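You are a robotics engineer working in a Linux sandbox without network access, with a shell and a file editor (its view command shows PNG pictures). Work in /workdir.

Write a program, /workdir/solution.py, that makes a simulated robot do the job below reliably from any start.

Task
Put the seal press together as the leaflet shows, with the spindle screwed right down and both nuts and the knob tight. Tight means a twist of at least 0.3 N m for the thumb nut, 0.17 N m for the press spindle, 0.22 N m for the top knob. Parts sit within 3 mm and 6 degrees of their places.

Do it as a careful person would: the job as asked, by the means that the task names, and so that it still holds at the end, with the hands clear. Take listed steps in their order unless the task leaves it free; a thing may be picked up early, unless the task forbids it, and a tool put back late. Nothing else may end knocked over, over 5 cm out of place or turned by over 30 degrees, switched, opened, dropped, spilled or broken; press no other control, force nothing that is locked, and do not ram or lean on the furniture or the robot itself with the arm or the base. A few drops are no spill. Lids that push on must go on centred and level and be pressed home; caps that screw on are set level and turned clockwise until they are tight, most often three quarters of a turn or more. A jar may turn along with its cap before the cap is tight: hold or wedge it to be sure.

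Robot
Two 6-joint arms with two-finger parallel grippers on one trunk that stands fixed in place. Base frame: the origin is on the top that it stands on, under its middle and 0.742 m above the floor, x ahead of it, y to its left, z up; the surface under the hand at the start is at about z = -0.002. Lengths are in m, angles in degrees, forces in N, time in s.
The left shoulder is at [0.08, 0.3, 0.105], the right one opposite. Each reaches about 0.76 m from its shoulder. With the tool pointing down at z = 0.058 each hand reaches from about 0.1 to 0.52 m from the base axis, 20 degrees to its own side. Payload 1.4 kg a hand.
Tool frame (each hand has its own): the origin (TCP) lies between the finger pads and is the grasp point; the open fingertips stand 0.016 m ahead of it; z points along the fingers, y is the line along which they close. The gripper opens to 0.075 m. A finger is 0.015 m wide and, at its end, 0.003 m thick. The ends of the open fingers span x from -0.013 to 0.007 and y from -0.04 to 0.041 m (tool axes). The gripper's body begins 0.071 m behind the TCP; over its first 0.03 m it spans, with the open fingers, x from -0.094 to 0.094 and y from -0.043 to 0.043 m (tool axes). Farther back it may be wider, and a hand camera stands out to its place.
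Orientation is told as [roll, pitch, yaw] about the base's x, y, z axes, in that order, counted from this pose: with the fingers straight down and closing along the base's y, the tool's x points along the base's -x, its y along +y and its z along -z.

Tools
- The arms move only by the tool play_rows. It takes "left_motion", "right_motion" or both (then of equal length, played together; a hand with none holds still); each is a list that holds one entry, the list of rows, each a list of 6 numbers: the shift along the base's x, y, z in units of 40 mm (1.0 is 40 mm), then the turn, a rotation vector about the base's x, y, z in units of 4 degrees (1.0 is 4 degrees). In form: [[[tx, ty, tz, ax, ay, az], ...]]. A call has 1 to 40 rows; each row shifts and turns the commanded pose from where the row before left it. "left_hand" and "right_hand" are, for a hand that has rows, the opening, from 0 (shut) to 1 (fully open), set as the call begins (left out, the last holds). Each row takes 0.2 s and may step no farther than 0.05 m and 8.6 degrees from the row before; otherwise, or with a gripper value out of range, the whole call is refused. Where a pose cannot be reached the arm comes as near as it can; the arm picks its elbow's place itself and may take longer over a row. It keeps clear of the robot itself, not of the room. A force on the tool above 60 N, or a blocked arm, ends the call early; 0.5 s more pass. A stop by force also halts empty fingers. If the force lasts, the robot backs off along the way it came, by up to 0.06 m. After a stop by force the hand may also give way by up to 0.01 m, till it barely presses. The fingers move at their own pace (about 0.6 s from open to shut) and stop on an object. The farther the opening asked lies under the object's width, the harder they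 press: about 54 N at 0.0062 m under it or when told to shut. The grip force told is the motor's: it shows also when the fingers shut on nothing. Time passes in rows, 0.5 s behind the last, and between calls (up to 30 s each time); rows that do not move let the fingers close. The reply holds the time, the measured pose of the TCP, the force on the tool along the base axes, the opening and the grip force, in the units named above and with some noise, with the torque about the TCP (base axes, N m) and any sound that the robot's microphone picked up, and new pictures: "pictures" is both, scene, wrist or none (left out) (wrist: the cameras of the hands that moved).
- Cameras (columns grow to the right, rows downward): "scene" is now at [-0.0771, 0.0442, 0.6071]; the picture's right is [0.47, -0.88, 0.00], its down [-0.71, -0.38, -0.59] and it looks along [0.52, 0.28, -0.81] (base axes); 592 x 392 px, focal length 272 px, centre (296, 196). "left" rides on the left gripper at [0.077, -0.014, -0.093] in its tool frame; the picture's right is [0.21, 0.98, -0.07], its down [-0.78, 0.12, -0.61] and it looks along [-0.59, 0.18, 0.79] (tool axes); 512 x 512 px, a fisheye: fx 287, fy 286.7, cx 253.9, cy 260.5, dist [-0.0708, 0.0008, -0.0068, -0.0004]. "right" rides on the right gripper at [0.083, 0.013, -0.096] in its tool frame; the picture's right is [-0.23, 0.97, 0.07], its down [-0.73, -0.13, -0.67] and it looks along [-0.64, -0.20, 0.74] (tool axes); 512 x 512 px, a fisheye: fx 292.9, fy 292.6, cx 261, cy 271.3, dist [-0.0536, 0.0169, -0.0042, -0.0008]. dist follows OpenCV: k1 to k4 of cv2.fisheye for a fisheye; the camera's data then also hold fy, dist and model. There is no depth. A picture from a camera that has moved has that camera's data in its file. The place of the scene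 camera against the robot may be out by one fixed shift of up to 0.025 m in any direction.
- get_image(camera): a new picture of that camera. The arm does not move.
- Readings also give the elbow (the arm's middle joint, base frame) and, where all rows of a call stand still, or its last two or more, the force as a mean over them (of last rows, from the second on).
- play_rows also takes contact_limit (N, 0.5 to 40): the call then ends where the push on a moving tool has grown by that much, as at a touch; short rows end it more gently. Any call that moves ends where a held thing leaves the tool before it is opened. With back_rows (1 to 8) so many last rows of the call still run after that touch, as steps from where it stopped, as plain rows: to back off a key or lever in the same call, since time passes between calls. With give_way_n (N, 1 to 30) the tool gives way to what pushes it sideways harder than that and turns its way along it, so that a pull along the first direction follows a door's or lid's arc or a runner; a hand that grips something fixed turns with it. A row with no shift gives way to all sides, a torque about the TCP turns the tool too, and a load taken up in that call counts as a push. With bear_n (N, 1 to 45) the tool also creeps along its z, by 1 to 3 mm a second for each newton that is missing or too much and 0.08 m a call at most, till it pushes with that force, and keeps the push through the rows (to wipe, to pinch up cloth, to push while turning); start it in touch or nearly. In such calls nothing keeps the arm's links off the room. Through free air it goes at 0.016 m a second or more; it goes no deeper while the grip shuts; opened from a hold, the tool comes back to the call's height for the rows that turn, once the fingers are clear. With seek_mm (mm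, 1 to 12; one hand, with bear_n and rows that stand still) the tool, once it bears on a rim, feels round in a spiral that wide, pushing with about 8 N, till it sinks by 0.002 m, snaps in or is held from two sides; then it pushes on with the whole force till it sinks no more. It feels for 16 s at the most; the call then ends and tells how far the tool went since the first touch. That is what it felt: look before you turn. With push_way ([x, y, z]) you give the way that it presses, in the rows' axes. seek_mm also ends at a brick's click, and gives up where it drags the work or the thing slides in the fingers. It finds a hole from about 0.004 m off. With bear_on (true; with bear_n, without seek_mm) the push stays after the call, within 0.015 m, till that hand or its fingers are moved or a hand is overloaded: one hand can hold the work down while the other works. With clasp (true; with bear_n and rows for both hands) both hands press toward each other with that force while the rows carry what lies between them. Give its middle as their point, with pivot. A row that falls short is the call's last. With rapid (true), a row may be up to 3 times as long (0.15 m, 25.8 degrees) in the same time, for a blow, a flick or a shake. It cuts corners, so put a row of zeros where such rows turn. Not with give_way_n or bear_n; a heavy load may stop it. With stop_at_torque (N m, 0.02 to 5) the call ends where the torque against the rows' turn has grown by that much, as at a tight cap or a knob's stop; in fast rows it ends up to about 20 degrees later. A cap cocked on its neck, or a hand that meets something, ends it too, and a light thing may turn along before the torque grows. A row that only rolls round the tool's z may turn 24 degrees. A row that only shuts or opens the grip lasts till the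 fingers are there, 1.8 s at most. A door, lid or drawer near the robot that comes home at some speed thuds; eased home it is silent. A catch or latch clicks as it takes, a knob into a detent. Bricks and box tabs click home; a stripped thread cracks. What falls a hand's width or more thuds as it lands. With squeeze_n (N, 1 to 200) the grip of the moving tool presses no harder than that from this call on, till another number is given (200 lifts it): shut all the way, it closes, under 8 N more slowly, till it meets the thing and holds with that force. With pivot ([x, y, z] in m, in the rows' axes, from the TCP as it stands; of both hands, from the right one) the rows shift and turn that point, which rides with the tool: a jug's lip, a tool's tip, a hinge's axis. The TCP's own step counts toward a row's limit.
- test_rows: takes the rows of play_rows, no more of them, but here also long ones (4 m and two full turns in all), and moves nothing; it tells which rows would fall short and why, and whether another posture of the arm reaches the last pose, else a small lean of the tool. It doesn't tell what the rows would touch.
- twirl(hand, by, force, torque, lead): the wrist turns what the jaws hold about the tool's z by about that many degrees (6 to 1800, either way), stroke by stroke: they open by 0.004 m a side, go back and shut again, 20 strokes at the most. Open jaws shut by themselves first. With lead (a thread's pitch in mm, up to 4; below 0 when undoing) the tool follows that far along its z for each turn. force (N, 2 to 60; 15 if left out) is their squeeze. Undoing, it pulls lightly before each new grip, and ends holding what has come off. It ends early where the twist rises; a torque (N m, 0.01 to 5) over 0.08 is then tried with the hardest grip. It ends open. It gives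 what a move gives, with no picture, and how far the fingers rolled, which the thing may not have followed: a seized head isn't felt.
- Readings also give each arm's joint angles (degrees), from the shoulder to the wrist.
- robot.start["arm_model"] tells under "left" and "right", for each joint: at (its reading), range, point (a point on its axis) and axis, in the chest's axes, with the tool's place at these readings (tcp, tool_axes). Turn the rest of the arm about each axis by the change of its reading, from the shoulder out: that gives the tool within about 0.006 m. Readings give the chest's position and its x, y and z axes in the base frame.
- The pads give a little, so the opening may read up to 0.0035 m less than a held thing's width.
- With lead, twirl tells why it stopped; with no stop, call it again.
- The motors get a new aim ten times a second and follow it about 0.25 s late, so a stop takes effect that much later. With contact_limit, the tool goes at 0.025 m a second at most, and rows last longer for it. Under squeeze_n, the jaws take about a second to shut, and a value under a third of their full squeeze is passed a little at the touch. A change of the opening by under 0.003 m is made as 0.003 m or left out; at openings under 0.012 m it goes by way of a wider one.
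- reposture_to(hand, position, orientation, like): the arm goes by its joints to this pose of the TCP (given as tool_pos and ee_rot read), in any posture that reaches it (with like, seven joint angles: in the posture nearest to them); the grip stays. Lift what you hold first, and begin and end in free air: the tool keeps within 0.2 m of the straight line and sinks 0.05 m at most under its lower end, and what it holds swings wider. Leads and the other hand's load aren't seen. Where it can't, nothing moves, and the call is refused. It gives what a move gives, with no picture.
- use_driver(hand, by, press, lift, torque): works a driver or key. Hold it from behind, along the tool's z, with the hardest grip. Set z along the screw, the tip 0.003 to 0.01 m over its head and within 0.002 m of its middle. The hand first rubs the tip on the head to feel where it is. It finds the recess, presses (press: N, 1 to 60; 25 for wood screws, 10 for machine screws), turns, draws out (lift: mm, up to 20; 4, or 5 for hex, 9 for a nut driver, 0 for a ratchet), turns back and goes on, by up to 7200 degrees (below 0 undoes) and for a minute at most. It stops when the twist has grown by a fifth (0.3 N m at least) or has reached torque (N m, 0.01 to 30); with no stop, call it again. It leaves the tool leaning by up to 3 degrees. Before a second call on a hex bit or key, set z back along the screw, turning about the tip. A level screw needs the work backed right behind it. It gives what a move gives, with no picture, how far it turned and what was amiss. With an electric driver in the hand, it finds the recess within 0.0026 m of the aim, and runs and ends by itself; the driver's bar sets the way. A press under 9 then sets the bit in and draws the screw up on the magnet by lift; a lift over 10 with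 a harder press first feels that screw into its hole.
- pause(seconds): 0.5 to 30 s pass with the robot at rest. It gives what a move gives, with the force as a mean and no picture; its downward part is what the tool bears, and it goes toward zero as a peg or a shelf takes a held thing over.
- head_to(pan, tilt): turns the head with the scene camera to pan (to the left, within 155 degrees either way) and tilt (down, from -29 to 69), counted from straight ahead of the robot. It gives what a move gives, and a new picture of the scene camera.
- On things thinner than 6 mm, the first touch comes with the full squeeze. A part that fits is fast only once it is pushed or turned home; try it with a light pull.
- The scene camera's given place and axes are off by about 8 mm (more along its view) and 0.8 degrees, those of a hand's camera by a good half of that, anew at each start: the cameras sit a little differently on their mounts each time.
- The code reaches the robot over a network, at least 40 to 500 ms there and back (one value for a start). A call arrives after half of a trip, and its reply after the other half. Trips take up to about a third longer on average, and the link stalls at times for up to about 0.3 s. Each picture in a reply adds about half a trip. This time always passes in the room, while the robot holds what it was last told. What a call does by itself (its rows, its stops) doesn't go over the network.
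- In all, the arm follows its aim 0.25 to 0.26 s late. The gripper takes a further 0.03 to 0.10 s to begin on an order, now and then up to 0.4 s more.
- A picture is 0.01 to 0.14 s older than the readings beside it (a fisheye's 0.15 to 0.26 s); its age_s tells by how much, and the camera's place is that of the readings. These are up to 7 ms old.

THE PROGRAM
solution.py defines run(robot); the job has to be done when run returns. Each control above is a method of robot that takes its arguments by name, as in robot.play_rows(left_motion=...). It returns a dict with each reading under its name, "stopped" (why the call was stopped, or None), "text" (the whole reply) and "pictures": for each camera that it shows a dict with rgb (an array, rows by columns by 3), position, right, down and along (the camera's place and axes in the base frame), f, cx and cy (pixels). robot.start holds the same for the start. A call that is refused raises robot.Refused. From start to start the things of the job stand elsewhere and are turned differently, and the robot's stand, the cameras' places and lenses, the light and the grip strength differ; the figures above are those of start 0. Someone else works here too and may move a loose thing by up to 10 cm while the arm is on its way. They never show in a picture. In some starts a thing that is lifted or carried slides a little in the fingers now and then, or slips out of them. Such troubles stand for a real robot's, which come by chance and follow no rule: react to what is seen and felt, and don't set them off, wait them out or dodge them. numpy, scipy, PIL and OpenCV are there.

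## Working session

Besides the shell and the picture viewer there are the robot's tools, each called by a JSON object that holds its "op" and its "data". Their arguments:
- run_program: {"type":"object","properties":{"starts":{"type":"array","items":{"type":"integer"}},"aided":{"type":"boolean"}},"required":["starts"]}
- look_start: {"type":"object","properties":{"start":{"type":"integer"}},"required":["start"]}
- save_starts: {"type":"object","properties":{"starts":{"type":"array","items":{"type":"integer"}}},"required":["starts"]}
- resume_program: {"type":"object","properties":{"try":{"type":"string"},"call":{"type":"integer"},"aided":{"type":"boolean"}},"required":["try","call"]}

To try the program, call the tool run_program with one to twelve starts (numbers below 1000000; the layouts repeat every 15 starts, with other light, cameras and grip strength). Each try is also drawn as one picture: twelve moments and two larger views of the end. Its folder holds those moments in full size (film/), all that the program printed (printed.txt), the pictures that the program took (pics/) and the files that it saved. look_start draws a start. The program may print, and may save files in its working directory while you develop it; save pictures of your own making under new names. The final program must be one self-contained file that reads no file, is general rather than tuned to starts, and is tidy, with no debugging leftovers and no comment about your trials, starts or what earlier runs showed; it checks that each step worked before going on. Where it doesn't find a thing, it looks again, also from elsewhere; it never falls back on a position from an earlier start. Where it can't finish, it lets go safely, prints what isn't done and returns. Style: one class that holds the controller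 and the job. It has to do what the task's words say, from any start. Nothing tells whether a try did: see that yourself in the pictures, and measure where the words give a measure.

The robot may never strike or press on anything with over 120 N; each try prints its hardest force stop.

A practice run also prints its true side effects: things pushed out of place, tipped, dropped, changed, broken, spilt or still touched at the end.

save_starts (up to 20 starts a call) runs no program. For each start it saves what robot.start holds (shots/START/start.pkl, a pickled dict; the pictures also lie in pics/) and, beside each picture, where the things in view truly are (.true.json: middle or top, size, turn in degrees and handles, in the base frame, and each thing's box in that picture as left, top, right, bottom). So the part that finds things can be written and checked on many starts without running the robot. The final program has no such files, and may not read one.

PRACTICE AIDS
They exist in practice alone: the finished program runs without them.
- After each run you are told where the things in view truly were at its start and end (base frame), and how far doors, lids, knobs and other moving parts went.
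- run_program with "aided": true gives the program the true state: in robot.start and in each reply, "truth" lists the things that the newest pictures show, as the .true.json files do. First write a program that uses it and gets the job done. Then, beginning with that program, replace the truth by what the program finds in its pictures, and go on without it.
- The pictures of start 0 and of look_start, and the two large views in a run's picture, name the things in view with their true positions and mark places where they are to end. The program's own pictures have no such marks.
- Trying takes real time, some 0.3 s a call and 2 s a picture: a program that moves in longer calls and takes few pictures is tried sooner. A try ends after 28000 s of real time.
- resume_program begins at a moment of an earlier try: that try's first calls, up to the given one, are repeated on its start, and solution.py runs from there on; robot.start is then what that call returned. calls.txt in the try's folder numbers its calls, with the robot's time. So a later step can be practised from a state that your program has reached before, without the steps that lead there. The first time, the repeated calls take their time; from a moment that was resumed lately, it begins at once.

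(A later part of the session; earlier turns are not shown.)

```bash
cd /workdir && cat src/10_geometry.py src/20_shapes.py src/30_fit.py
```

```text
"""Puts the seal press together: counter die, sleeves, die plate, bridge, nuts, spindle, fly arm, knob.

Every thing is a few convex solids whose outline is fitted to the pictures. All fits feed one
least-squares estimate of the arms' errors, the cameras' mounts, the size of the kit and the places of
the things. The arms are soft, so touch is read from how far the hand stays behind its aim.
"""
from itertools import product
from types import SimpleNamespace as Record

import cv2
import numpy as np
from scipy.spatial import ConvexHull
from scipy.spatial.transform import Rotation

MM = 1e-3
DEG = np.pi / 180
HANDS = ("left", "right")
X, Y, Z = np.eye(3)


# ---------------------------------------------------------------- poses and cameras

def pose(rotation=np.eye(3), position=(0, 0, 0)):
    """Homogeneous transforms; like the other helpers here it also takes stacks."""
    rotation, position = np.asarray(rotation, float), np.asarray(position, float)
    result = np.zeros(np.broadcast_shapes(rotation.shape[:-2], position.shape[:-1]) + (4, 4))
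    result[..., :3, :3], result[..., :3, 3], result[..., 3, 3] = rotation, position, 1
    return result


def shift(x=0, y=0, z=0):
    return pose(position=np.stack(np.broadcast_arrays(x, y, z), -1))


def turn(axis, angle=1.0):
    vectors = np.asarray(angle, float)[..., None] * axis
    return pose(Rotation.from_rotvec(vectors.reshape(-1, 3)).as_matrix().reshape(vectors.shape + (3,)))


def inverse(frame):
    back = np.swapaxes(frame[..., :3, :3], -1, -2)
    return pose(back, -(back @ frame[..., :3, 3:])[..., 0])


def carry(frame, points):
    """Points given in a frame, in the axes in which that frame is given."""
    origin = frame[:3, 3] if frame.ndim == 2 else frame[..., None, :3, 3]
    return np.asarray(points, float) @ np.swapaxes(frame[..., :3, :3], -1, -2) + origin


def nudge(frame, step):
    return frame @ pose(position=step[..., :3]) @ turn(step[..., 3:])


def gap(first, second):
    """The step, in the first frame's axes, that nudges it onto the second."""
    change = inverse(first) @ second
    return np.concatenate([change[..., :3, 3], Rotation.from_matrix(change[..., :3, :3]).as_rotvec()], -1)


def norm(vectors):
    return np.sqrt((np.asarray(vectors) ** 2).sum(-1))


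def unit(vectors):
    return vectors / (norm(vectors)[..., None] + 1e-15)


def heading(vector):
    return np.arctan2(vector[..., 1], vector[..., 0])


def wrap(angle, period=2 * np.pi):
    return (angle + period / 2) % period - period / 2


def rescaled(frame, factor):
    return pose(frame[..., :3, :3], frame[..., :3, 3] * factor)


DOWN = turn(Y, np.pi)


def lens_gain(picture, angle):
    return np.polyval([*picture["dist"][::-1], 1], np.minimum(angle ** 2, 1.7))


def project(picture, points):
    """Pixels of points that are given in the camera's axes."""
    if picture.get("model") == "fisheye":
        radius = norm(points[..., :2]) + 1e-12
        angle = np.arctan2(radius, points[..., 2])
        gain = angle * lens_gain(picture, angle) / radius
    else:
        gain = 1 / np.maximum(points[..., 2], 0.02)
    focus = np.array([picture["f"], picture.get("fy", picture["f"])])
    return points[..., :2] * gain[..., None] * focus + [picture["cx"] - 0.5, picture["cy"] - 0.5]


def sight_lines(picture, pixels):
    """The ways, in the camera's axes, in which pixels look."""
    focus = np.array([picture["f"], picture.get("fy", picture["f"])])
    flat = (np.asarray(pixels, float) - [picture["cx"] - 0.5, picture["cy"] - 0.5]) / focus
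    angle = np.arctan(norm(flat))
    if picture.get("model") == "fisheye":
        for _ in range(8):
            angle = norm(flat) / lens_gain(picture, angle)
    return np.concatenate([unit(flat) * np.sin(angle)[..., None], np.cos(angle)[..., None]], -1)


def told_camera(picture):
    axes = np.array([picture["right"], picture["down"], picture["along"]]).T
    return pose(Rotation.from_matrix(axes).as_matrix(), picture["position"])


def told_tool(reply, hand):
    spin = Rotation.from_euler("xyz", reply[hand + "_ee_rot"], degrees=True)
    return pose(spin.as_matrix(), reply[hand + "_tool_pos"]) @ DOWN


def sample(image, pixels):
    pixels = np.asarray(pixels, np.float32)
    return cv2.remap(image, pixels[..., 0], pixels[..., 1], cv2.INTER_LINEAR, borderMode=cv2.BORDER_REPLICATE)


# ---------------------------------------------------------------- shapes (in mm, for a kit of size 1)

def solid(paint, corners, spacing=2.2):
    """A convex solid with its faces' planes and with points strung along its edges."""
    corners = np.asarray(corners, float) * MM
    hull = ConvexHull(corners, qhull_options="Qt C-1e-9")
    planes, face = np.unique(hull.equations.round(7), axis=0, return_inverse=True)
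    face = face.ravel()
    marks = []
    for (index, triangle), side in product(enumerate(hull.simplices), range(3)):
        faces = face[index], face[hull.neighbors[index, side]]
        if faces[0] < faces[1]:
            start, end = corners[np.delete(triangle, side)]
            count = int(norm(end - start) / (spacing * MM)) + 1
            run = (end - start) / count
            marks += [[*(start + run * (step + 0.5)), *run, *faces] for step in range(count)]
    marks = np.array(marks)
    middle = corners.mean(0)
    return Record(paint=paint, corners=corners, middle=middle, radius=norm(corners - middle).max(), planes=planes,
                  points=marks[:, :3], runs=marks[:, 3:6], faces=marks[:, 6:].astype(int))


def lathe(paint, profile, x=0, y=0, sides=24):
    angles = np.arange(sides) * 2 * np.pi / sides
    gain = 3 / (2 + np.cos(np.pi / sides))
    return solid(paint, [[x + gain * r * np.cos(a), y + gain * r * np.sin(a), z] for r, z in profile for a in angles])


def disc(paint, radius, z, x=0, y=0, sides=24):
    return lathe(paint, [(radius, z - 0.05), (radius, z + 0.05)], x, y, sides)


def box(paint, length, width, low, high, x=0, y=0, spacing=2.2):
    return solid(paint, list(product((x - length / 2, x + length / 2), (y - width / 2, y + width / 2), (low, high))),
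                 spacing)


def moved(shape, frame, size=1.0):
    grown = frame @ np.diag([size, size, size, 1])
    result = []
    for part in shape:
        normals = part.planes[:, :3] @ frame[:3, :3].T
        result.append(Record(paint=part.paint, corners=carry(grown, part.corners), middle=carry(grown, part.middle),
                             planes=np.c_[normals, size * part.planes[:, 3] - normals @ frame[:3, 3]],
                             radius=size * part.radius, points=carry(grown, part.points),
                             runs=part.runs @ grown[:3, :3].T, faces=part.faces))
    return result


def finger(side):
    cuts = [[(x, side * y, z) for x in (6.5, back) for y in (inner, outer)] for z, back, inner, outer in
            ((13.6, -5.5, -0.17, 2.87), (-12.3, -28.2, 0.54, 7.5), (-55.3, -68.6, 4, 25.4), (-66, -68.6, 4, 25.4))]
    return [solid("finger", cuts[0] + cuts[1]), solid("finger", cuts[1] + cuts[2] + cuts[3])]


POSTS = (-62, 62)
BALL = [(15 * np.sin(a), 13.5 - 13.7 * np.cos(a)) for a in (np.arange(8) + 0.5) * np.pi / 8]
FINGERS = {side: finger(side) for side in (-1, 1)}
SHAPES = {
    "base": [box("green", 219.2, 89.2, 0, 13.5), disc("steel", 27.9, 20.7, sides=36), disc("green", 20.6, 20.8, sides=36),
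             *(disc("steel", 5.4, 18.3, x, y, 12) for x in (-98, 98) for y in (-32, 32)),
             *(lathe("steel", [(6.9, 18), (6.9, 81.9), (5.9, 82.9)], x, sides=16) for x in POSTS),
             *(lathe("steel", [(3.9, 82.9), (3.9, 106.8), (3.1, 107.6)], x, sides=16) for x in POSTS)],
    "die": [lathe("copper", [(19.5, 0), (20, 1), (20, 17.2), (19.2, 18)], sides=32)],
    "sleeve": [lathe("red", [(12.5, 0), (12.5, 34)]), disc("hole", 7.5, 34)],
    "plate": [box("steel", 156, 41.2, 14.3, 28.3), lathe("black", [(10.9, 28.3), (10.9, 34)]),
              lathe("brass", [(19.8, 0), (19.8, 14.3)]), *(disc("hole", 7.8, 28.3, x) for x in POSTS)],
    "bridge": [box("green", 156, 35.7, 0, 18.1), lathe("brass", [(14.9, 18.1), (14.9, 22.3)]), disc("hole", 8.6, 22.3),
               *(disc("hole", 4.8, 18.1, x, sides=12) for x in POSTS)],
    "nut": [lathe("brass", [(12.5, 0), (13.2, 1), (13.2, 10.1), (8.9, 15), (4.4, 16)])],
    "spindle": [lathe("steel", [(14.5, 25), (15.5, 26), (15.5, 45), (14.5, 46)]), lathe("steel", [(7.3, 0), (7.3, 25)], sides=16),
                box("steel", 12, 12, 46, 56.5), lathe("steel", [(3.9, 56.5), (3.9, 66.5)], sides=12)],
    "fly arm": [box("black", 146, 14.7, 8.8, 18.2), box("black", 24.4, 24.4, 8.6, 18.4),
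                *(lathe("brass", BALL, x, sides=18) for x in (-82, 82))],
    "knob": [lathe("black", [(11.2, 9), (14.5, 12), (14.5, 24), (12, 26.5), (6, 28.3)]), lathe("black", [(10.2, 0), (10.2, 9)])],
    "block": [box("wood", 60, 60, 0, 35.4)],
}
ROUND = ("die", "sleeve", "nut", "knob", "spindle")



# ---------------------------------------------------------------- fitting outlines

def cast(shape, eye, ways):
    """How far each ray goes, and which solid it meets first (-1 for none)."""
    depth, which = np.full(len(ways), np.inf), np.full(len(ways), -1)
    for index, part in enumerate(shape):
        towards = part.middle - eye
        near = np.flatnonzero(towards @ towards - (ways @ towards) ** 2 < part.radius ** 2)
        if len(near):
            slope = ways[near] @ part.planes[:, :3].T + 1e-12
            reach = -(part.planes[:, :3] @ eye + part.planes[:, 3]) / slope
            enter = np.where(slope < 0, reach, 0).max(1)
            hit = (enter < np.where(slope > 0, reach, np.inf).min(1)) & (enter < depth[near])
            depth[near[hit]], which[near[hit]] = enter[hit], index
    return depth, which


def outline(shape, eye, around=()):
    """Visible points where the paint changes, with the outline's run and outward way there."""
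    rims = []
    for index, part in enumerate(shape):
        front = (part.planes[:, :3] @ eye + part.planes[:, 3] > 0)[part.faces]
        rim = front[:, 0] != front[:, 1]
        rims.append((part.points[rim], part.runs[rim], np.full(rim.sum(), index)))
    points, runs, owner = map(np.concatenate, zip(*rims))
    outward = unit(np.cross(runs, points - eye))
    outward *= np.sign(((points - np.array([part.middle for part in shape])[owner]) * outward).sum(1))[:, None]
    sights = np.vstack([points + 0.4 * MM * outward, points - 0.2 * MM * outward]) - eye
    depth, which = (values.reshape(2, -1) for values in cast([*shape, *around], eye, unit(sights)))
    paints = np.array([part.paint for part in [*shape, *around]] + [""])
    seen = (depth[0] > norm(points - eye) - 1.2 * MM) & (paints[which[0]] != paints[owner]) & (which[1] == owner)
    return points[seen], runs[seen], outward[seen], owner[seen]


def find_edges(picture, marks, frame, reach, free):
    """For each point of an outline, the likeliest edge in the picture within reach (pixels)."""
    points, runs, outward, owner = marks
    if len(points) < 6:
        return None
    pixels, ahead, beside = project(picture, carry(frame, [points, points + runs / 10, points + 0.1 * MM * outward]))
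    along = unit(ahead - pixels)
    across = along[:, ::-1] * [1, -1]
    gain = ((beside - pixels) * across).sum(1) / (0.1 * MM)
    length = np.minimum(10 * norm(ahead - pixels), 4)
    keep = (sample(free, pixels[None])[0] > 0) & (length > 0.15)
    if keep.sum() < 6:
        return None
    shown = length[keep].sum() / length.sum()
    points, outward, owner, pixels, along, across, gain, length = (
        values[keep] for values in (points, outward, owner, pixels, along, across, gain, length))
    steps = np.arange(-np.ceil(reach) - 1.5, np.ceil(reach) + 1.6, 0.5)
    line = pixels[:, None] + steps[:, None] * across[:, None]
    profile = sum(sample(picture["light"], line + side * along[:, None]) for side in (-1, 0, 1)) / 3
    slope = norm(profile[:, 2:] - profile[:, :-2])
    tone = 160 * np.sqrt(profile + 0.01)
    peak = (slope[:, 1:-1] >= slope[:, :-2]) & (slope[:, 1:-1] > slope[:, 2:]) & (sample(free, line)[:, 2:-2] > 0)
    strength = norm(tone[:, 3:-1] - tone[:, 1:-3]) * peak
    steps = steps[2:-2]
    rows, best = np.arange(len(pixels)), (strength ** 0.7 * np.exp(-(steps / reach) ** 2)).argmax(1)
    before, top, after = (slope[rows, best + step] for step in range(3))
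    offset = steps[best] + np.clip(0.25 * (before - after) / np.minimum(before - 2 * top + after, -1e-9), -0.25, 0.25)
    return Record(pixels=pixels, owner=owner, length=length, shown=shown, offset=offset,
                  weight=length * np.clip((strength[rows, best] - 3) / 9, 0, 1),
                  slopes=np.c_[outward, np.cross(points, outward)] * gain[:, None])


def fit_outline(picture, marks, start, prior, doubt, reaches, free):
    """Moves an outline onto the picture's edges. Poses are in the camera's axes; doubt is the prior's covariance."""
    belief = np.linalg.inv(doubt)
    frame, edges = start, None
    for reach in reaches:
        edges = find_edges(picture, marks, frame, reach, free)
        if edges is None:
            return None
        pull = belief @ gap(prior, frame)
        edges.miss = edges.offset
        for width in np.linspace(reach / 2, max(reach / 6, 0.45), 5):
            weight = edges.weight / 3 / (1 + (edges.miss / width) ** 2 / 2) ** 2 / max(width, 1.0) ** 2
            edges.knowledge = edges.slopes.T @ (edges.slopes * weight[:, None])
            step = np.linalg.solve(edges.knowledge + belief, edges.slopes.T @ (weight * edges.offset) - pull)
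            edges.miss = edges.offset - edges.slopes @ step
        frame = nudge(frame, step)
    edges.frame = frame
    edges.support = edges.weight * np.exp(-edges.miss ** 2 / 2)
    edges.score = edges.support.sum() / edges.length.sum()
    return edges


def blot(mask, picture, shape, frame, rim=3, value=0):
    """Paints a shape, given in the camera's axes, into a mask."""
    for part in shape:
        points = carry(frame, np.vstack([part.corners, part.points[::3]]))
        points = points[points[:, 2] > 0.005]
        if len(points) > 2:
            hull = cv2.convexHull(project(picture, points).round().astype(np.int32))
            cv2.fillConvexPoly(mask, hull, value)
            if rim:
                cv2.polylines(mask, [hull], True, value, 2 * rim)
    return mask
```

```bash
cd /workdir && cat src/40_arm.py src/45_parts.py
```

```text
# ---------------------------------------------------------------- the arms

BONES = (((0, 0, 0), Z), ((0.02, 0, 0), Y), ((0, 0, 0.264), Y), ((-0.06, 0, 0.245), Y), ((0, 0, 0.074), -X), ((0, 0, 0), Z))
HAND = shift(0.044, 0, 0.1663)
LIMITS = np.array([[-145, -85, 30, -86, -85, -115], [145, 115, 160, 86, 85, 115]]) * DEG
HOME = np.array([0, 24.8, 73, 82.2, 0, 0]) * DEG
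MASSES = ((1, 1.2, (0, 0, 0.13)), (2, 0.85, (-0.03, 0, 0.12)), (3, 0.8, (0, 0, 0.066)), (5, 0.5, (0, 0, 0.076)))
DEAD_BAND = np.array([0.28, 0.39, 0.33, 0.44, 0.55, 0.47]) * DEG  # how far a joint trails its aim
PLAY = np.array([0.2, 0.11, 0.06, 0.06, 0.06, 0.06]) * DEG  # the share of that which the readings don't show
FULL_OPENING = 0.075
PALM = [box("finger", 100, 92, -100, -65, -44)]
LIMBS = {1: [box("robot", 76, 90, -35, 300, spacing=20)], 2: [box("robot", 76, 80, -35, 280, -60, spacing=20)],
         3: [box("robot", 130, 76, -30, 110, -25, spacing=20)],
         6: [box("robot", 200, 130, -160, -45, 3, spacing=20), box("robot", 66, 110, -45, 16, -26, spacing=20)]}
TABLE = [box("table", 3000, 3000, -200, 0, spacing=500)]


def beads(start, end, count, radius):
    return np.c_[np.linspace(start, end, count), np.full(count, radius)] * MM


ARM_BEADS = {1: beads((0, 0, 130), (0, 0, 264), 3, 42), 2: beads((-60, 0, 0), (-60, 0, 245), 6, 38),
             3: beads((-55, 0, 70), (0, 0, 70), 2, 42), 5: beads((0, 0, 25), (0, 0, 60), 2, 36)}
HAND_BEADS = np.vstack([*(beads((-82, y, -79), (-8, y, -79), 4, 14) for y in (-32, -11, 11, 32)),
                        beads((15, 0, -100), (60, 0, -100), 3, 12)])
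FINGER_BEADS = np.vstack([beads((5, 1.5, 13), (5, 2, -12), 6, 1.5), beads((-4, 1.5, 13), (-26, 2, -12), 7, 1.5),
                          beads((4, 3, 2), (4, 5, -12), 3, 2.5), beads((-12, 3, 2), (-25, 5, -12), 3, 2.5),
                          *(beads((x, y, -20), (far, out, -56), 5, 4) for x, far in ((2, 2), (-14, -31), (-30, -64))
                            for y, out in ((5, 8), (7, 21)))])


def skeleton(joints):
    """The frames of the six links and of the tool, from the arm's foot."""
    frames = [np.eye(4)]
    for (bone, axis), angle in zip(BONES, np.moveaxis(joints, -1, 0)):
        frames.append(frames[-1] @ shift(*bone) @ turn(axis, angle))
    return frames[1:] + [frames[-1] @ HAND]


def fold(radius, height):
    """Shoulder and elbow angles that put the end of the forearm there."""
    upper, fore = 0.264, np.hypot(0.06, 0.245)
    bend = np.arccos(np.clip((radius ** 2 + height ** 2 - upper ** 2 - fore ** 2) / (2 * upper * fore), -1, 1))
    shoulder = np.arctan2(radius, height) - np.arctan2(fore * np.sin(bend), upper + fore * np.cos(bend))
    return shoulder, bend + np.arctan2(0.06, 0.245)


def solve_joints(tool):
    wrist = (tool @ inverse(HAND))[..., :3, 3]
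    swing = heading(wrist)
    axes = turn(Z, -swing) @ tool
    pitch = np.arctan2(axes[..., 0, 2], axes[..., 2, 2]) % (2 * np.pi)
    lean, roll = np.arcsin(np.clip(axes[..., 1, 2], -1, 1)), np.arctan2(axes[..., 1, 0], axes[..., 1, 1])
    shoulder, elbow = fold(norm(wrist[..., :2]) - 0.02 - 0.074 * np.sin(pitch), wrist[..., 2] - 0.074 * np.cos(pitch))
    return np.stack([swing, shoulder, elbow, pitch - shoulder - elbow, lean, roll], -1)


def joint_room(joints):
    return np.minimum(joints - LIMITS[0], LIMITS[1] - joints).min(-1)


def weight_torques(joints):
    frames, torques = skeleton(joints), np.zeros(np.shape(joints))
    for link, mass, centre in MASSES:
        centre = (frames[link] @ shift(*centre))[..., :3, 3]
        for joint in range(1, min(link, 4) + 1):
            lever, axis = centre - frames[joint][..., :3, 3], frames[joint][..., :3, :3] @ BONES[joint][1]
            torques[..., joint] += 9.81 * mass * (lever[..., 0] * axis[..., 1] - lever[..., 1] * axis[..., 0])
    return torques


def hoist(joints, height, radius):
    """The posture with the end of the forearm at least that high and at most that far out."""
    radius_now, _, height_now = skeleton(joints * [0, 1, 1, 1, 1, 1])[3][:3, 3]
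    shoulder, elbow = fold(min(radius_now, radius) - 0.02, max(height_now, height))
    return np.array([joints[0], shoulder, elbow, min(joints[1:4].sum() - shoulder - elbow, 80 * DEG), *joints[4:]])


def spread_rows(corners, stride=1.0):
    """Postures, one for each row, along straight lines of the joints; they begin and end gently."""
    fine = np.vstack([np.linspace(start, end, 12) for start, end in zip(corners, corners[1:])])
    tools = skeleton(fine)[-1]
    steps = gap(tools[:-1], tools[1:])
    effort = np.r_[0, np.cumsum(np.maximum(norm(steps[:, :3]) / 0.046, norm(steps[:, 3:]) / (7.5 * DEG)))]
    count = int(effort[-1] / stride + min(2.4, 1 + 2 * effort[-1]))
    speed = np.minimum(np.minimum(np.arange(count), np.arange(count)[::-1]) * 0.4 + 0.45, 1)
    marks = np.cumsum(speed) / speed.sum() * effort[-1]
    return np.stack([np.interp(marks, effort, column) for column in fine.T], -1)


def room_between(points, radii, solids, enough=0.04):
    """For each set of beads, its distance from the nearest solid."""
    room = np.full(points.shape[:-1], enough)
    radii = np.broadcast_to(radii, room.shape)
    low, high = points.min((0, 1)) - enough - radii.max(), points.max((0, 1)) + enough + radii.max()
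    for part in solids:
        if (part.corners.max(0) > low).all() and (part.corners.min(0) < high).all():
            near = ((points - part.middle) ** 2) @ np.ones(3) < (part.radius + radii + enough) ** 2
            outside = (points[near] @ part.planes[:, :3].T + part.planes[:, 3]).max(1)
            room[near] = np.minimum(room[near], outside - radii[near])
    return room.min(1)


# ---------------------------------------------------------------- the parts (in mm, for a kit of size 1)

# grip: height of the TCP on the part; seat and mouth: height of the part's foot when home and when it first can touch.
PARTS = {
    "die": Record(grip=22.5, width=40, squeeze=200, seat=14, mouth=20.7),
    "sleeve": Record(grip=33, width=25, squeeze=20, seat=18, mouth=107.6),
    "plate": Record(grip=27, width=41.2, squeeze=200, seat=37.7, mouth=93.3),
    "bridge": Record(grip=18, width=35.7, squeeze=200, seat=82.9, mouth=107.6),
    "nut": Record(grip=17.5, width=26.4, squeeze=200, seat=101, mouth=107.6),
    "spindle": Record(grip=44, width=31, squeeze=200, seat=80.2, mouth=105.2),
    "fly arm": Record(grip=19, width=14.7, squeeze=200, seat=117.6, mouth=138.1),
    "knob": Record(grip=25, width=29, squeeze=200, seat=136.7, mouth=146.7),
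}
STEPS = (("die", 0), ("sleeve", -62), ("sleeve", 62), ("plate", 0), ("bridge", 0), ("nut", -62), ("nut", 62),
         ("spindle", 0), ("fly arm", 0), ("knob", 0))
ON_TABLE = (0.2, 0.2, 0.2)
```

```bash
cd /workdir && cat src/50_core.py
```

```text
# ---------------------------------------------------------------- the controller and the job

class SealPress:
    """Trouble that a step can't get over is raised as RuntimeError."""

    def __init__(self, robot):
        self.robot, self.reply = robot, robot.start
        self.mean, self.doubt = np.zeros(0), np.zeros((0, 0))
        self.size_slot, self.table_slot = self.unknown([0.05], 1), self.unknown([0.006], -0.003)
        self.head = Record(shift=self.unknown([0.014] * 3), mount=self.unknown([0.008, 0.008, 0.012] + [0.8 * DEG] * 3))
        self.arms = [self.new_arm(hand) for hand in HANDS]
        self.things, self.done, self.base, self.worker = [], [], None, None
        self.furniture = [lathe("robot", [(58, -20), (58, 25)], sides=12), lathe("robot", [(36, 0), (36, 700)], sides=12)]
        for arm in self.arms:
            x, y = arm.foot[:2] / MM
            self.furniture += [box("robot", 76, 204, -20, 22, x, y, 20), lathe("robot", [(48, 0), (48, 70)], x, y, 12),
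                               lathe("robot", [(62, 70), (62, 145)], x, y, 12)]

    # ------------------------------------------------------------ the estimate (an iterated Kalman filter)

    def unknown(self, spread, value=0):
        slot = slice(len(self.mean), len(self.mean) + len(spread))
        self.mean, self.doubt = np.pad(self.mean, (0, len(spread))), np.pad(self.doubt, (0, len(spread)))
        self.forget(slot, spread)
        self.mean[slot] = value
        return slot

    def forget(self, slot, spread, kept=0.0):
        self.mean[slot] *= kept
        self.doubt[slot] *= kept
        self.doubt[:, slot] *= kept
        self.doubt[slot, slot] += (1 - kept ** 2) * np.diag(np.square(spread))

    def linearise(self, function):
        values = function(self.mean + np.eye(len(self.mean) + 1, len(self.mean), -1) * 1e-6)
        return values[0], (values[1:] - values[0]).T / 1e-6

    def learn(self, miss, noise, gate=np.inf):
        """Takes in that miss(state) is zero within the noise, unless that is too unlikely."""
        before = self.mean
        for _ in range(3):
            value, slopes = self.linearise(miss)
            value = value + slopes @ (before - self.mean)
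            expected = slopes @ self.doubt @ slopes.T + noise
            gain = np.linalg.solve(expected, slopes @ self.doubt).T
            self.mean = before - gain @ value
        self.surprise = value @ np.linalg.solve(expected, value)
        if self.surprise > gate:
            self.mean = before
            return False
        rest = np.eye(len(before)) - gain @ slopes
        self.doubt = rest @ self.doubt @ rest.T + gain @ noise @ gain.T
        return True

    @property
    def size(self):
        return self.mean[self.size_slot][0]

    @property
    def mm(self):
        """One millimetre of the shapes, at the size of this kit."""
        return self.size * MM

    def new_arm(self, hand):
        told = told_tool(self.reply, hand)
        foot = np.array(self.reply["chest position"]) + [*self.reply["arm_model"][hand]["point"][0][:2], 0]
        joints = solve_joints(shift(*-foot) @ told)
        arm = Record(hand=hand, foot=foot, joints=joints, aim=joints, side=np.zeros(6), held=None, width=FULL_OPENING,
                     lens=inverse(told) @ told_camera(self.reply["pictures"][hand]), trained=False,
                     offset=self.unknown(np.array([0.7, 1, 1, 5, 1.5, 1.5]) * DEG), shift=self.unknown([0.03] * 3),
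                     give=self.unknown(np.array([0, 0.08, 0.15, 0.5, 1, 0]) * DEG, np.array([0, 0.07, 0.2, 0.7, 1.5, 0]) * DEG),
                     play=self.unknown([0.07 * DEG] * 6), drift=self.unknown([0.12 * DEG] * 6),
                     mount=self.unknown([0.004] * 3 + [0.45 * DEG] * 3))
        home = skeleton(HOME)[-1][:3, 3] + foot
        self.learn(lambda state: self.tool(arm, HOME, state)[..., :3, 3] - home, np.eye(3) * 0.005 ** 2)
        return arm

    def joint_errors(self, arm, joints, state):
        return (state[..., arm.offset] + state[..., arm.drift] + state[..., arm.give] * weight_torques(joints)
                - state[..., arm.play] * arm.side)

    def links(self, arm, joints, state):
        foot = pose(position=arm.foot + state[..., arm.shift])
        return [foot @ frame for frame in skeleton(joints + self.joint_errors(arm, joints, state))]

    def tool(self, arm, joints=None, state=None):
        """Where the tool truly is when the joints read so."""
        return self.links(arm, arm.joints if joints is None else joints, self.mean if state is None else state)[-1]

    def posture(self, arm, tool):
        """What the joints have to read for the tool truly to be there."""
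        joints = solve_joints(shift(*-arm.foot - self.mean[arm.shift]) @ tool)
        return joints - self.joint_errors(arm, joints - self.mean[arm.offset], self.mean)

    def camera(self, picture, state=None):
        state, arm = self.mean if state is None else state, picture["arm"]
        if arm is None:
            return pose(position=state[..., self.head.shift]) @ nudge(told_camera(picture), state[..., self.head.mount])
        return nudge(self.tool(arm, picture["joints"], state) @ arm.lens, state[..., arm.mount])

    def support(self, thing, state):
        """The frame that a thing moves with: a hand's, the base's or the table's."""
        for arm in self.arms:
            if arm.held is thing:
                return self.tool(arm, state=state)
        return self.place(self.base, state) if thing.fitted else shift(z=state[..., self.table_slot][..., 0])

    def place(self, thing, state=None):
        state = self.mean if state is None else state
        return self.support(thing, state) @ nudge(thing.rest, state[..., thing.slot])

    def expect(self, thing, place, spread):
        """From now on the thing is thought to be there, give or take spread (mm and degrees, in its own axes)."""
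        thing.rest = inverse(self.support(thing, self.mean)) @ place
        self.forget(thing.slot, np.multiply(spread, [MM] * 3 + [DEG] * 3))

    def new_thing(self, kind, place, spread):
        thing = Record(kind=kind, slot=self.unknown(np.zeros(6)), fitted=False)
        self.expect(thing, place, spread)
        self.things.append(thing)
        return thing

    def solids(self, things):
        return [part for thing in things for part in moved(SHAPES[thing.kind], self.place(thing), self.size)]

    # ------------------------------------------------------------ looking

    def fingers(self, arm):
        return [part for side, shape in FINGERS.items() for part in moved(shape, shift(y=side * arm.width / 2))]

    def develop(self, shot, arm=None):
        """A picture with its linear light and the mask of what the lens and the hand leave free."""
        light = cv2.GaussianBlur((shot["rgb"].astype(np.float32) / 160) ** 2.2, (0, 0), 0.7)
        picture = dict(shot, arm=arm, light=light, joints=arm and arm.joints)
        picture["lit"] = np.pad(np.ones(np.subtract(light.shape[:2], 6), np.uint8), 3)
        if arm:
            rim = turn(Z, np.arange(90) * 4 * DEG) @ turn(Y, 63 * DEG)
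            picture["lit"] &= cv2.fillConvexPoly(0 * picture["lit"], project(picture, rim[:, :3, 2]).astype(np.int32), 1)
        picture["free"] = picture["lit"].copy()
        if arm:
            blot(picture["free"], picture, self.fingers(arm) + PALM, inverse(self.camera(picture)) @ self.tool(arm))
        return picture

    def look(self, arm):
        self.follow(arm, [arm.aim], pictures="wrist")
        return self.develop(self.reply["pictures"][arm.hand], arm)

    def sight_fingers(self, picture):
        """Learns how the camera sits on the hand."""
        arm = picture["arm"]

        def view(state):
            return inverse(nudge(arm.lens, state[..., arm.mount]))
        fit = self.match(picture, self.fingers(arm), view, picture["lit"])
        if fit and fit.score > 0.55:
            self.learn(lambda state: gap(fit.frame, view(state)), self.fit_noise(fit, 0.004) * 3, 40)

    def match(self, picture, shape, view, free, around=()):
        """The best fit of a shape near where view(state) expects it in the camera's axes."""
        prior = view(self.mean)
        slopes = self.linearise(lambda state: gap(prior, view(state)))[1]
        doubt = slopes @ self.doubt @ slopes.T + np.diag(np.square([0.3 * MM] * 3 + [0.15 * DEG] * 3))
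        marks = outline(shape, inverse(prior)[:3, 3], around)
        edges = find_edges(picture, marks, prior, 2, free)
        if edges is None:
            return None
        blur = np.sqrt(np.percentile(((edges.slopes @ doubt) * edges.slopes).sum(1), 80))
        steps = np.random.default_rng(0).multivariate_normal(np.zeros(6), 2 * doubt, int(np.clip(blur ** 2, 4, 60)))
        steps[0] = 0
        reaches = (8, 5, 3) if blur > 4 else (4, 3)
        fits = [fit_outline(picture, marks, nudge(prior, step), prior, 4 * doubt, reaches, free) for step in steps]
        best = max(filter(None, fits), key=lambda fit: fit.support.sum() * fit.score, default=None)
        if best is None:
            return None
        marks = outline(shape, inverse(best.frame)[:3, 3], around)
        return fit_outline(picture, marks, best.frame, prior, 9 * doubt, (3, 2, 2), free)

    @staticmethod
    def fit_noise(fit, size_error):
        sight = inverse(fit.frame)[:3, 3] * size_error
        noise = 2 * np.linalg.inv(fit.knowledge + np.eye(6)) + np.diag(np.square([0.1 * MM] * 3 + [0.05 * DEG] * 3))
        noise[:3, :3] += np.outer(sight, sight)
        return noise

    def sight(self, thing, picture):
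        """Looks for a thing where it is expected and learns from it. Tells whether it is there."""
        def view(state):
            return rescaled(inverse(self.camera(picture, state)) @ self.place(thing, state), 1 / state[..., self.size_slot])
        if picture["arm"] and picture["arm"].held is thing:
            self.expect(thing, self.place(thing), (0.7, 0.7, 0.7, 0.5, 0.5 if thing.kind in ROUND else 1.5, 0.5))
        others = self.solids(other for other in self.things if other is not thing)
        around = moved(others, rescaled(inverse(self.place(thing)), 1 / self.size), 1 / self.size)
        fit = self.match(picture, SHAPES[thing.kind], view, picture["free"], around)
        if fit is None or fit.score < 0.5 or fit.length.sum() < 40:
            return False
        noise = self.fit_noise(fit, 0.008 if thing.kind in ROUND else 0.002)
        return self.learn(lambda state: gap(fit.frame, view(state)), noise, 40)

    # ------------------------------------------------------------ moving

    def call(self, name, **arguments):
        self.reply = getattr(self.robot, name)(**arguments)
        for arm in self.arms:
            joints = solve_joints(shift(*-arm.foot) @ told_tool(self.reply, arm.hand)) - PLAY * arm.side
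            if norm(joints - arm.joints) > 0.1 * DEG:
                self.forget(arm.drift, [0.12 * DEG] * 6, 0.85 * np.exp(-norm(joints - arm.joints)))
            arm.joints, arm.width = joints, self.reply[arm.hand + "_grip_width"]

    def follow(self, arm, path, opening=None, **options):
        """Plays one row for each posture. A joint that turns back is sent across its dead band at once."""
        aims = [arm.aim + DEAD_BAND * arm.side]
        for joints in path:
            arm.side = np.clip(arm.side + (joints - arm.aim) / (0.04 * DEG), -1, 1)
            arm.aim = joints
            aims.append(joints + DEAD_BAND * arm.side)
        tools = skeleton(np.array(aims))[-1]
        turns = Rotation.from_matrix((tools[1:] @ inverse(tools[:-1]))[:, :3, :3]).as_rotvec()
        rows = []
        for row in np.c_[np.diff(tools[:, :3, 3], axis=0) / 0.04, turns / (4 * DEG)]:
            count = int(max(norm(row[:3]) / 1.24, norm(row[3:]) / 2.14)) + 1
            rows += [(row / count).tolist()] * count
        if opening is not None:
            options[arm.hand + "_hand"] = float(np.clip(opening / FULL_OPENING, 0, 1))
        for first in range(0, len(rows), 40):
            self.call("play_rows", **{arm.hand + "_motion": [rows[first:first + 40]]}, **options)
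            if self.reply["stopped"]:
                arm.aim = arm.joints
                return False
        return True

    def line(self, arm, goal, stride=0.3):
        """Postures along the straight way from the present aim to a pose of the tool."""
        start = self.tool(arm, arm.aim)
        corners = self.posture(arm, nudge(start, np.linspace(0, 1, 7)[1:, None] * gap(start, goal)))
        return spread_rows([arm.aim, *np.clip(corners, *LIMITS)], stride)

    def slide(self, arm, goal, stride=0.3, **options):
        return self.follow(arm, self.line(arm, goal, stride), **options)

    def rise(self, arm, height, stride=0.3):
        self.slide(arm, shift(z=height) @ self.tool(arm), stride)
        arm.aim = arm.joints

    def grip(self, arm, opening, squeeze=200):
        self.follow(arm, [arm.aim], opening, squeeze_n=squeeze)

    def body(self, arm, path, width):
        """Beads that cover the arm at each posture, and their radii."""
        frames = self.links(arm, np.asarray(path), self.mean)
        finger_beads = FINGER_BEADS + [0, width / 2, 0, 0]
        lens = nudge(arm.lens, self.mean[arm.mount]) @ shift(z=-0.008)
        groups = {**ARM_BEADS, 6: np.vstack([HAND_BEADS, finger_beads, finger_beads * [1, -1, 1, 1], [*lens[:3, 3], 0.019]])}
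        return (np.concatenate([carry(frames[link], group[:, :3]) for link, group in groups.items()], 1),
                np.concatenate([group[:, 3] for group in groups.values()]))

    def obstacles(self, arm, *spared):
        other, = (other for other in self.arms if other is not arm)
        frames = self.links(other, other.joints, self.mean)
        limbs = [part for link, shape in LIMBS.items() for part in moved(shape, frames[link])]
        things = (thing for thing in self.things if not any(thing is free for free in (arm.held, *spared)))
        return self.furniture + limbs + self.solids(things) + moved(TABLE, shift(z=self.mean[self.table_slot][0]))

    def clearance(self, arm, path, obstacles, width=None):
        points, radii = self.body(arm, path, arm.width if width is None else width)
        if arm.held:
            load = np.vstack([part.points[::9] for part in self.solids([arm.held])])
            load = carry(self.tool(arm, np.asarray(path)) @ inverse(self.tool(arm)), load)
            points, radii = np.concatenate([points, load], 1), np.pad(radii, (0, load.shape[1]))
        return room_between(points, radii, obstacles)

    def travel(self, arm, goal, opening=None):
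        """Goes to a posture by the shortest of some ways that keeps well clear of everything."""
        start, obstacles, width = arm.aim, self.obstacles(arm), max(arm.width, opening or 0)
        routes = [[start, goal]]
        for height, radius in product((0.24, 0.3, 0.36, 0.42), (0.5, 0.36, 0.27, 0.18)):
            first, second = hoist(start, height, radius), hoist(goal, height, radius)
            routes += [[start, *stops, goal] for stops in ([first], [second], [first, second])
                       if joint_room(np.array(stops)).min() > -DEG]
        best, best_spare = None, -np.inf
        for route in sorted(routes, key=lambda route: norm(np.diff(route, axis=0)[:, :4]).sum()):
            path = np.vstack([start, spread_rows(route, 0.35)])
            room = self.clearance(arm, path, obstacles, width)
            along = np.arange(len(path)) * 0.002
            wanted = np.minimum(0.025, np.minimum(0.7 * room[0] + along, 0.7 * room[-1] + along[::-1]))
            spare = (room - wanted)[1:].min()
            if spare > best_spare:
                best, best_spare = route, spare
            if spare >= 0:
                break
        if best_spare < -0.02:
            raise RuntimeError("no clear way for the arm")
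        arrived = self.follow(arm, spread_rows(best), opening)
        arm.aim = arm.joints
        if not arrived or np.abs(arm.joints - goal).max() > 6 * DEG:
            raise RuntimeError(f"the {arm.hand} arm did not arrive ({self.reply['stopped']})")

    def settle(self, arm, goal, way=-Z):
        """Goes to a pose nearby so that every joint ends ready to move on along way, without slack."""
        joints, onward = self.posture(arm, np.array([goal, shift(*0.01 * way) @ goal]))
        side = np.where(np.abs(onward - joints) > 0.1 * DEG, np.sign(onward - joints), np.where(arm.side < 0, -1, 1))
        back = joints - side * 1.5 * DEAD_BAND
        self.follow(arm, np.clip([*spread_rows([arm.aim, back], 0.4), back, (back + joints) / 2, joints], *LIMITS))
        arm.aim = arm.joints
```

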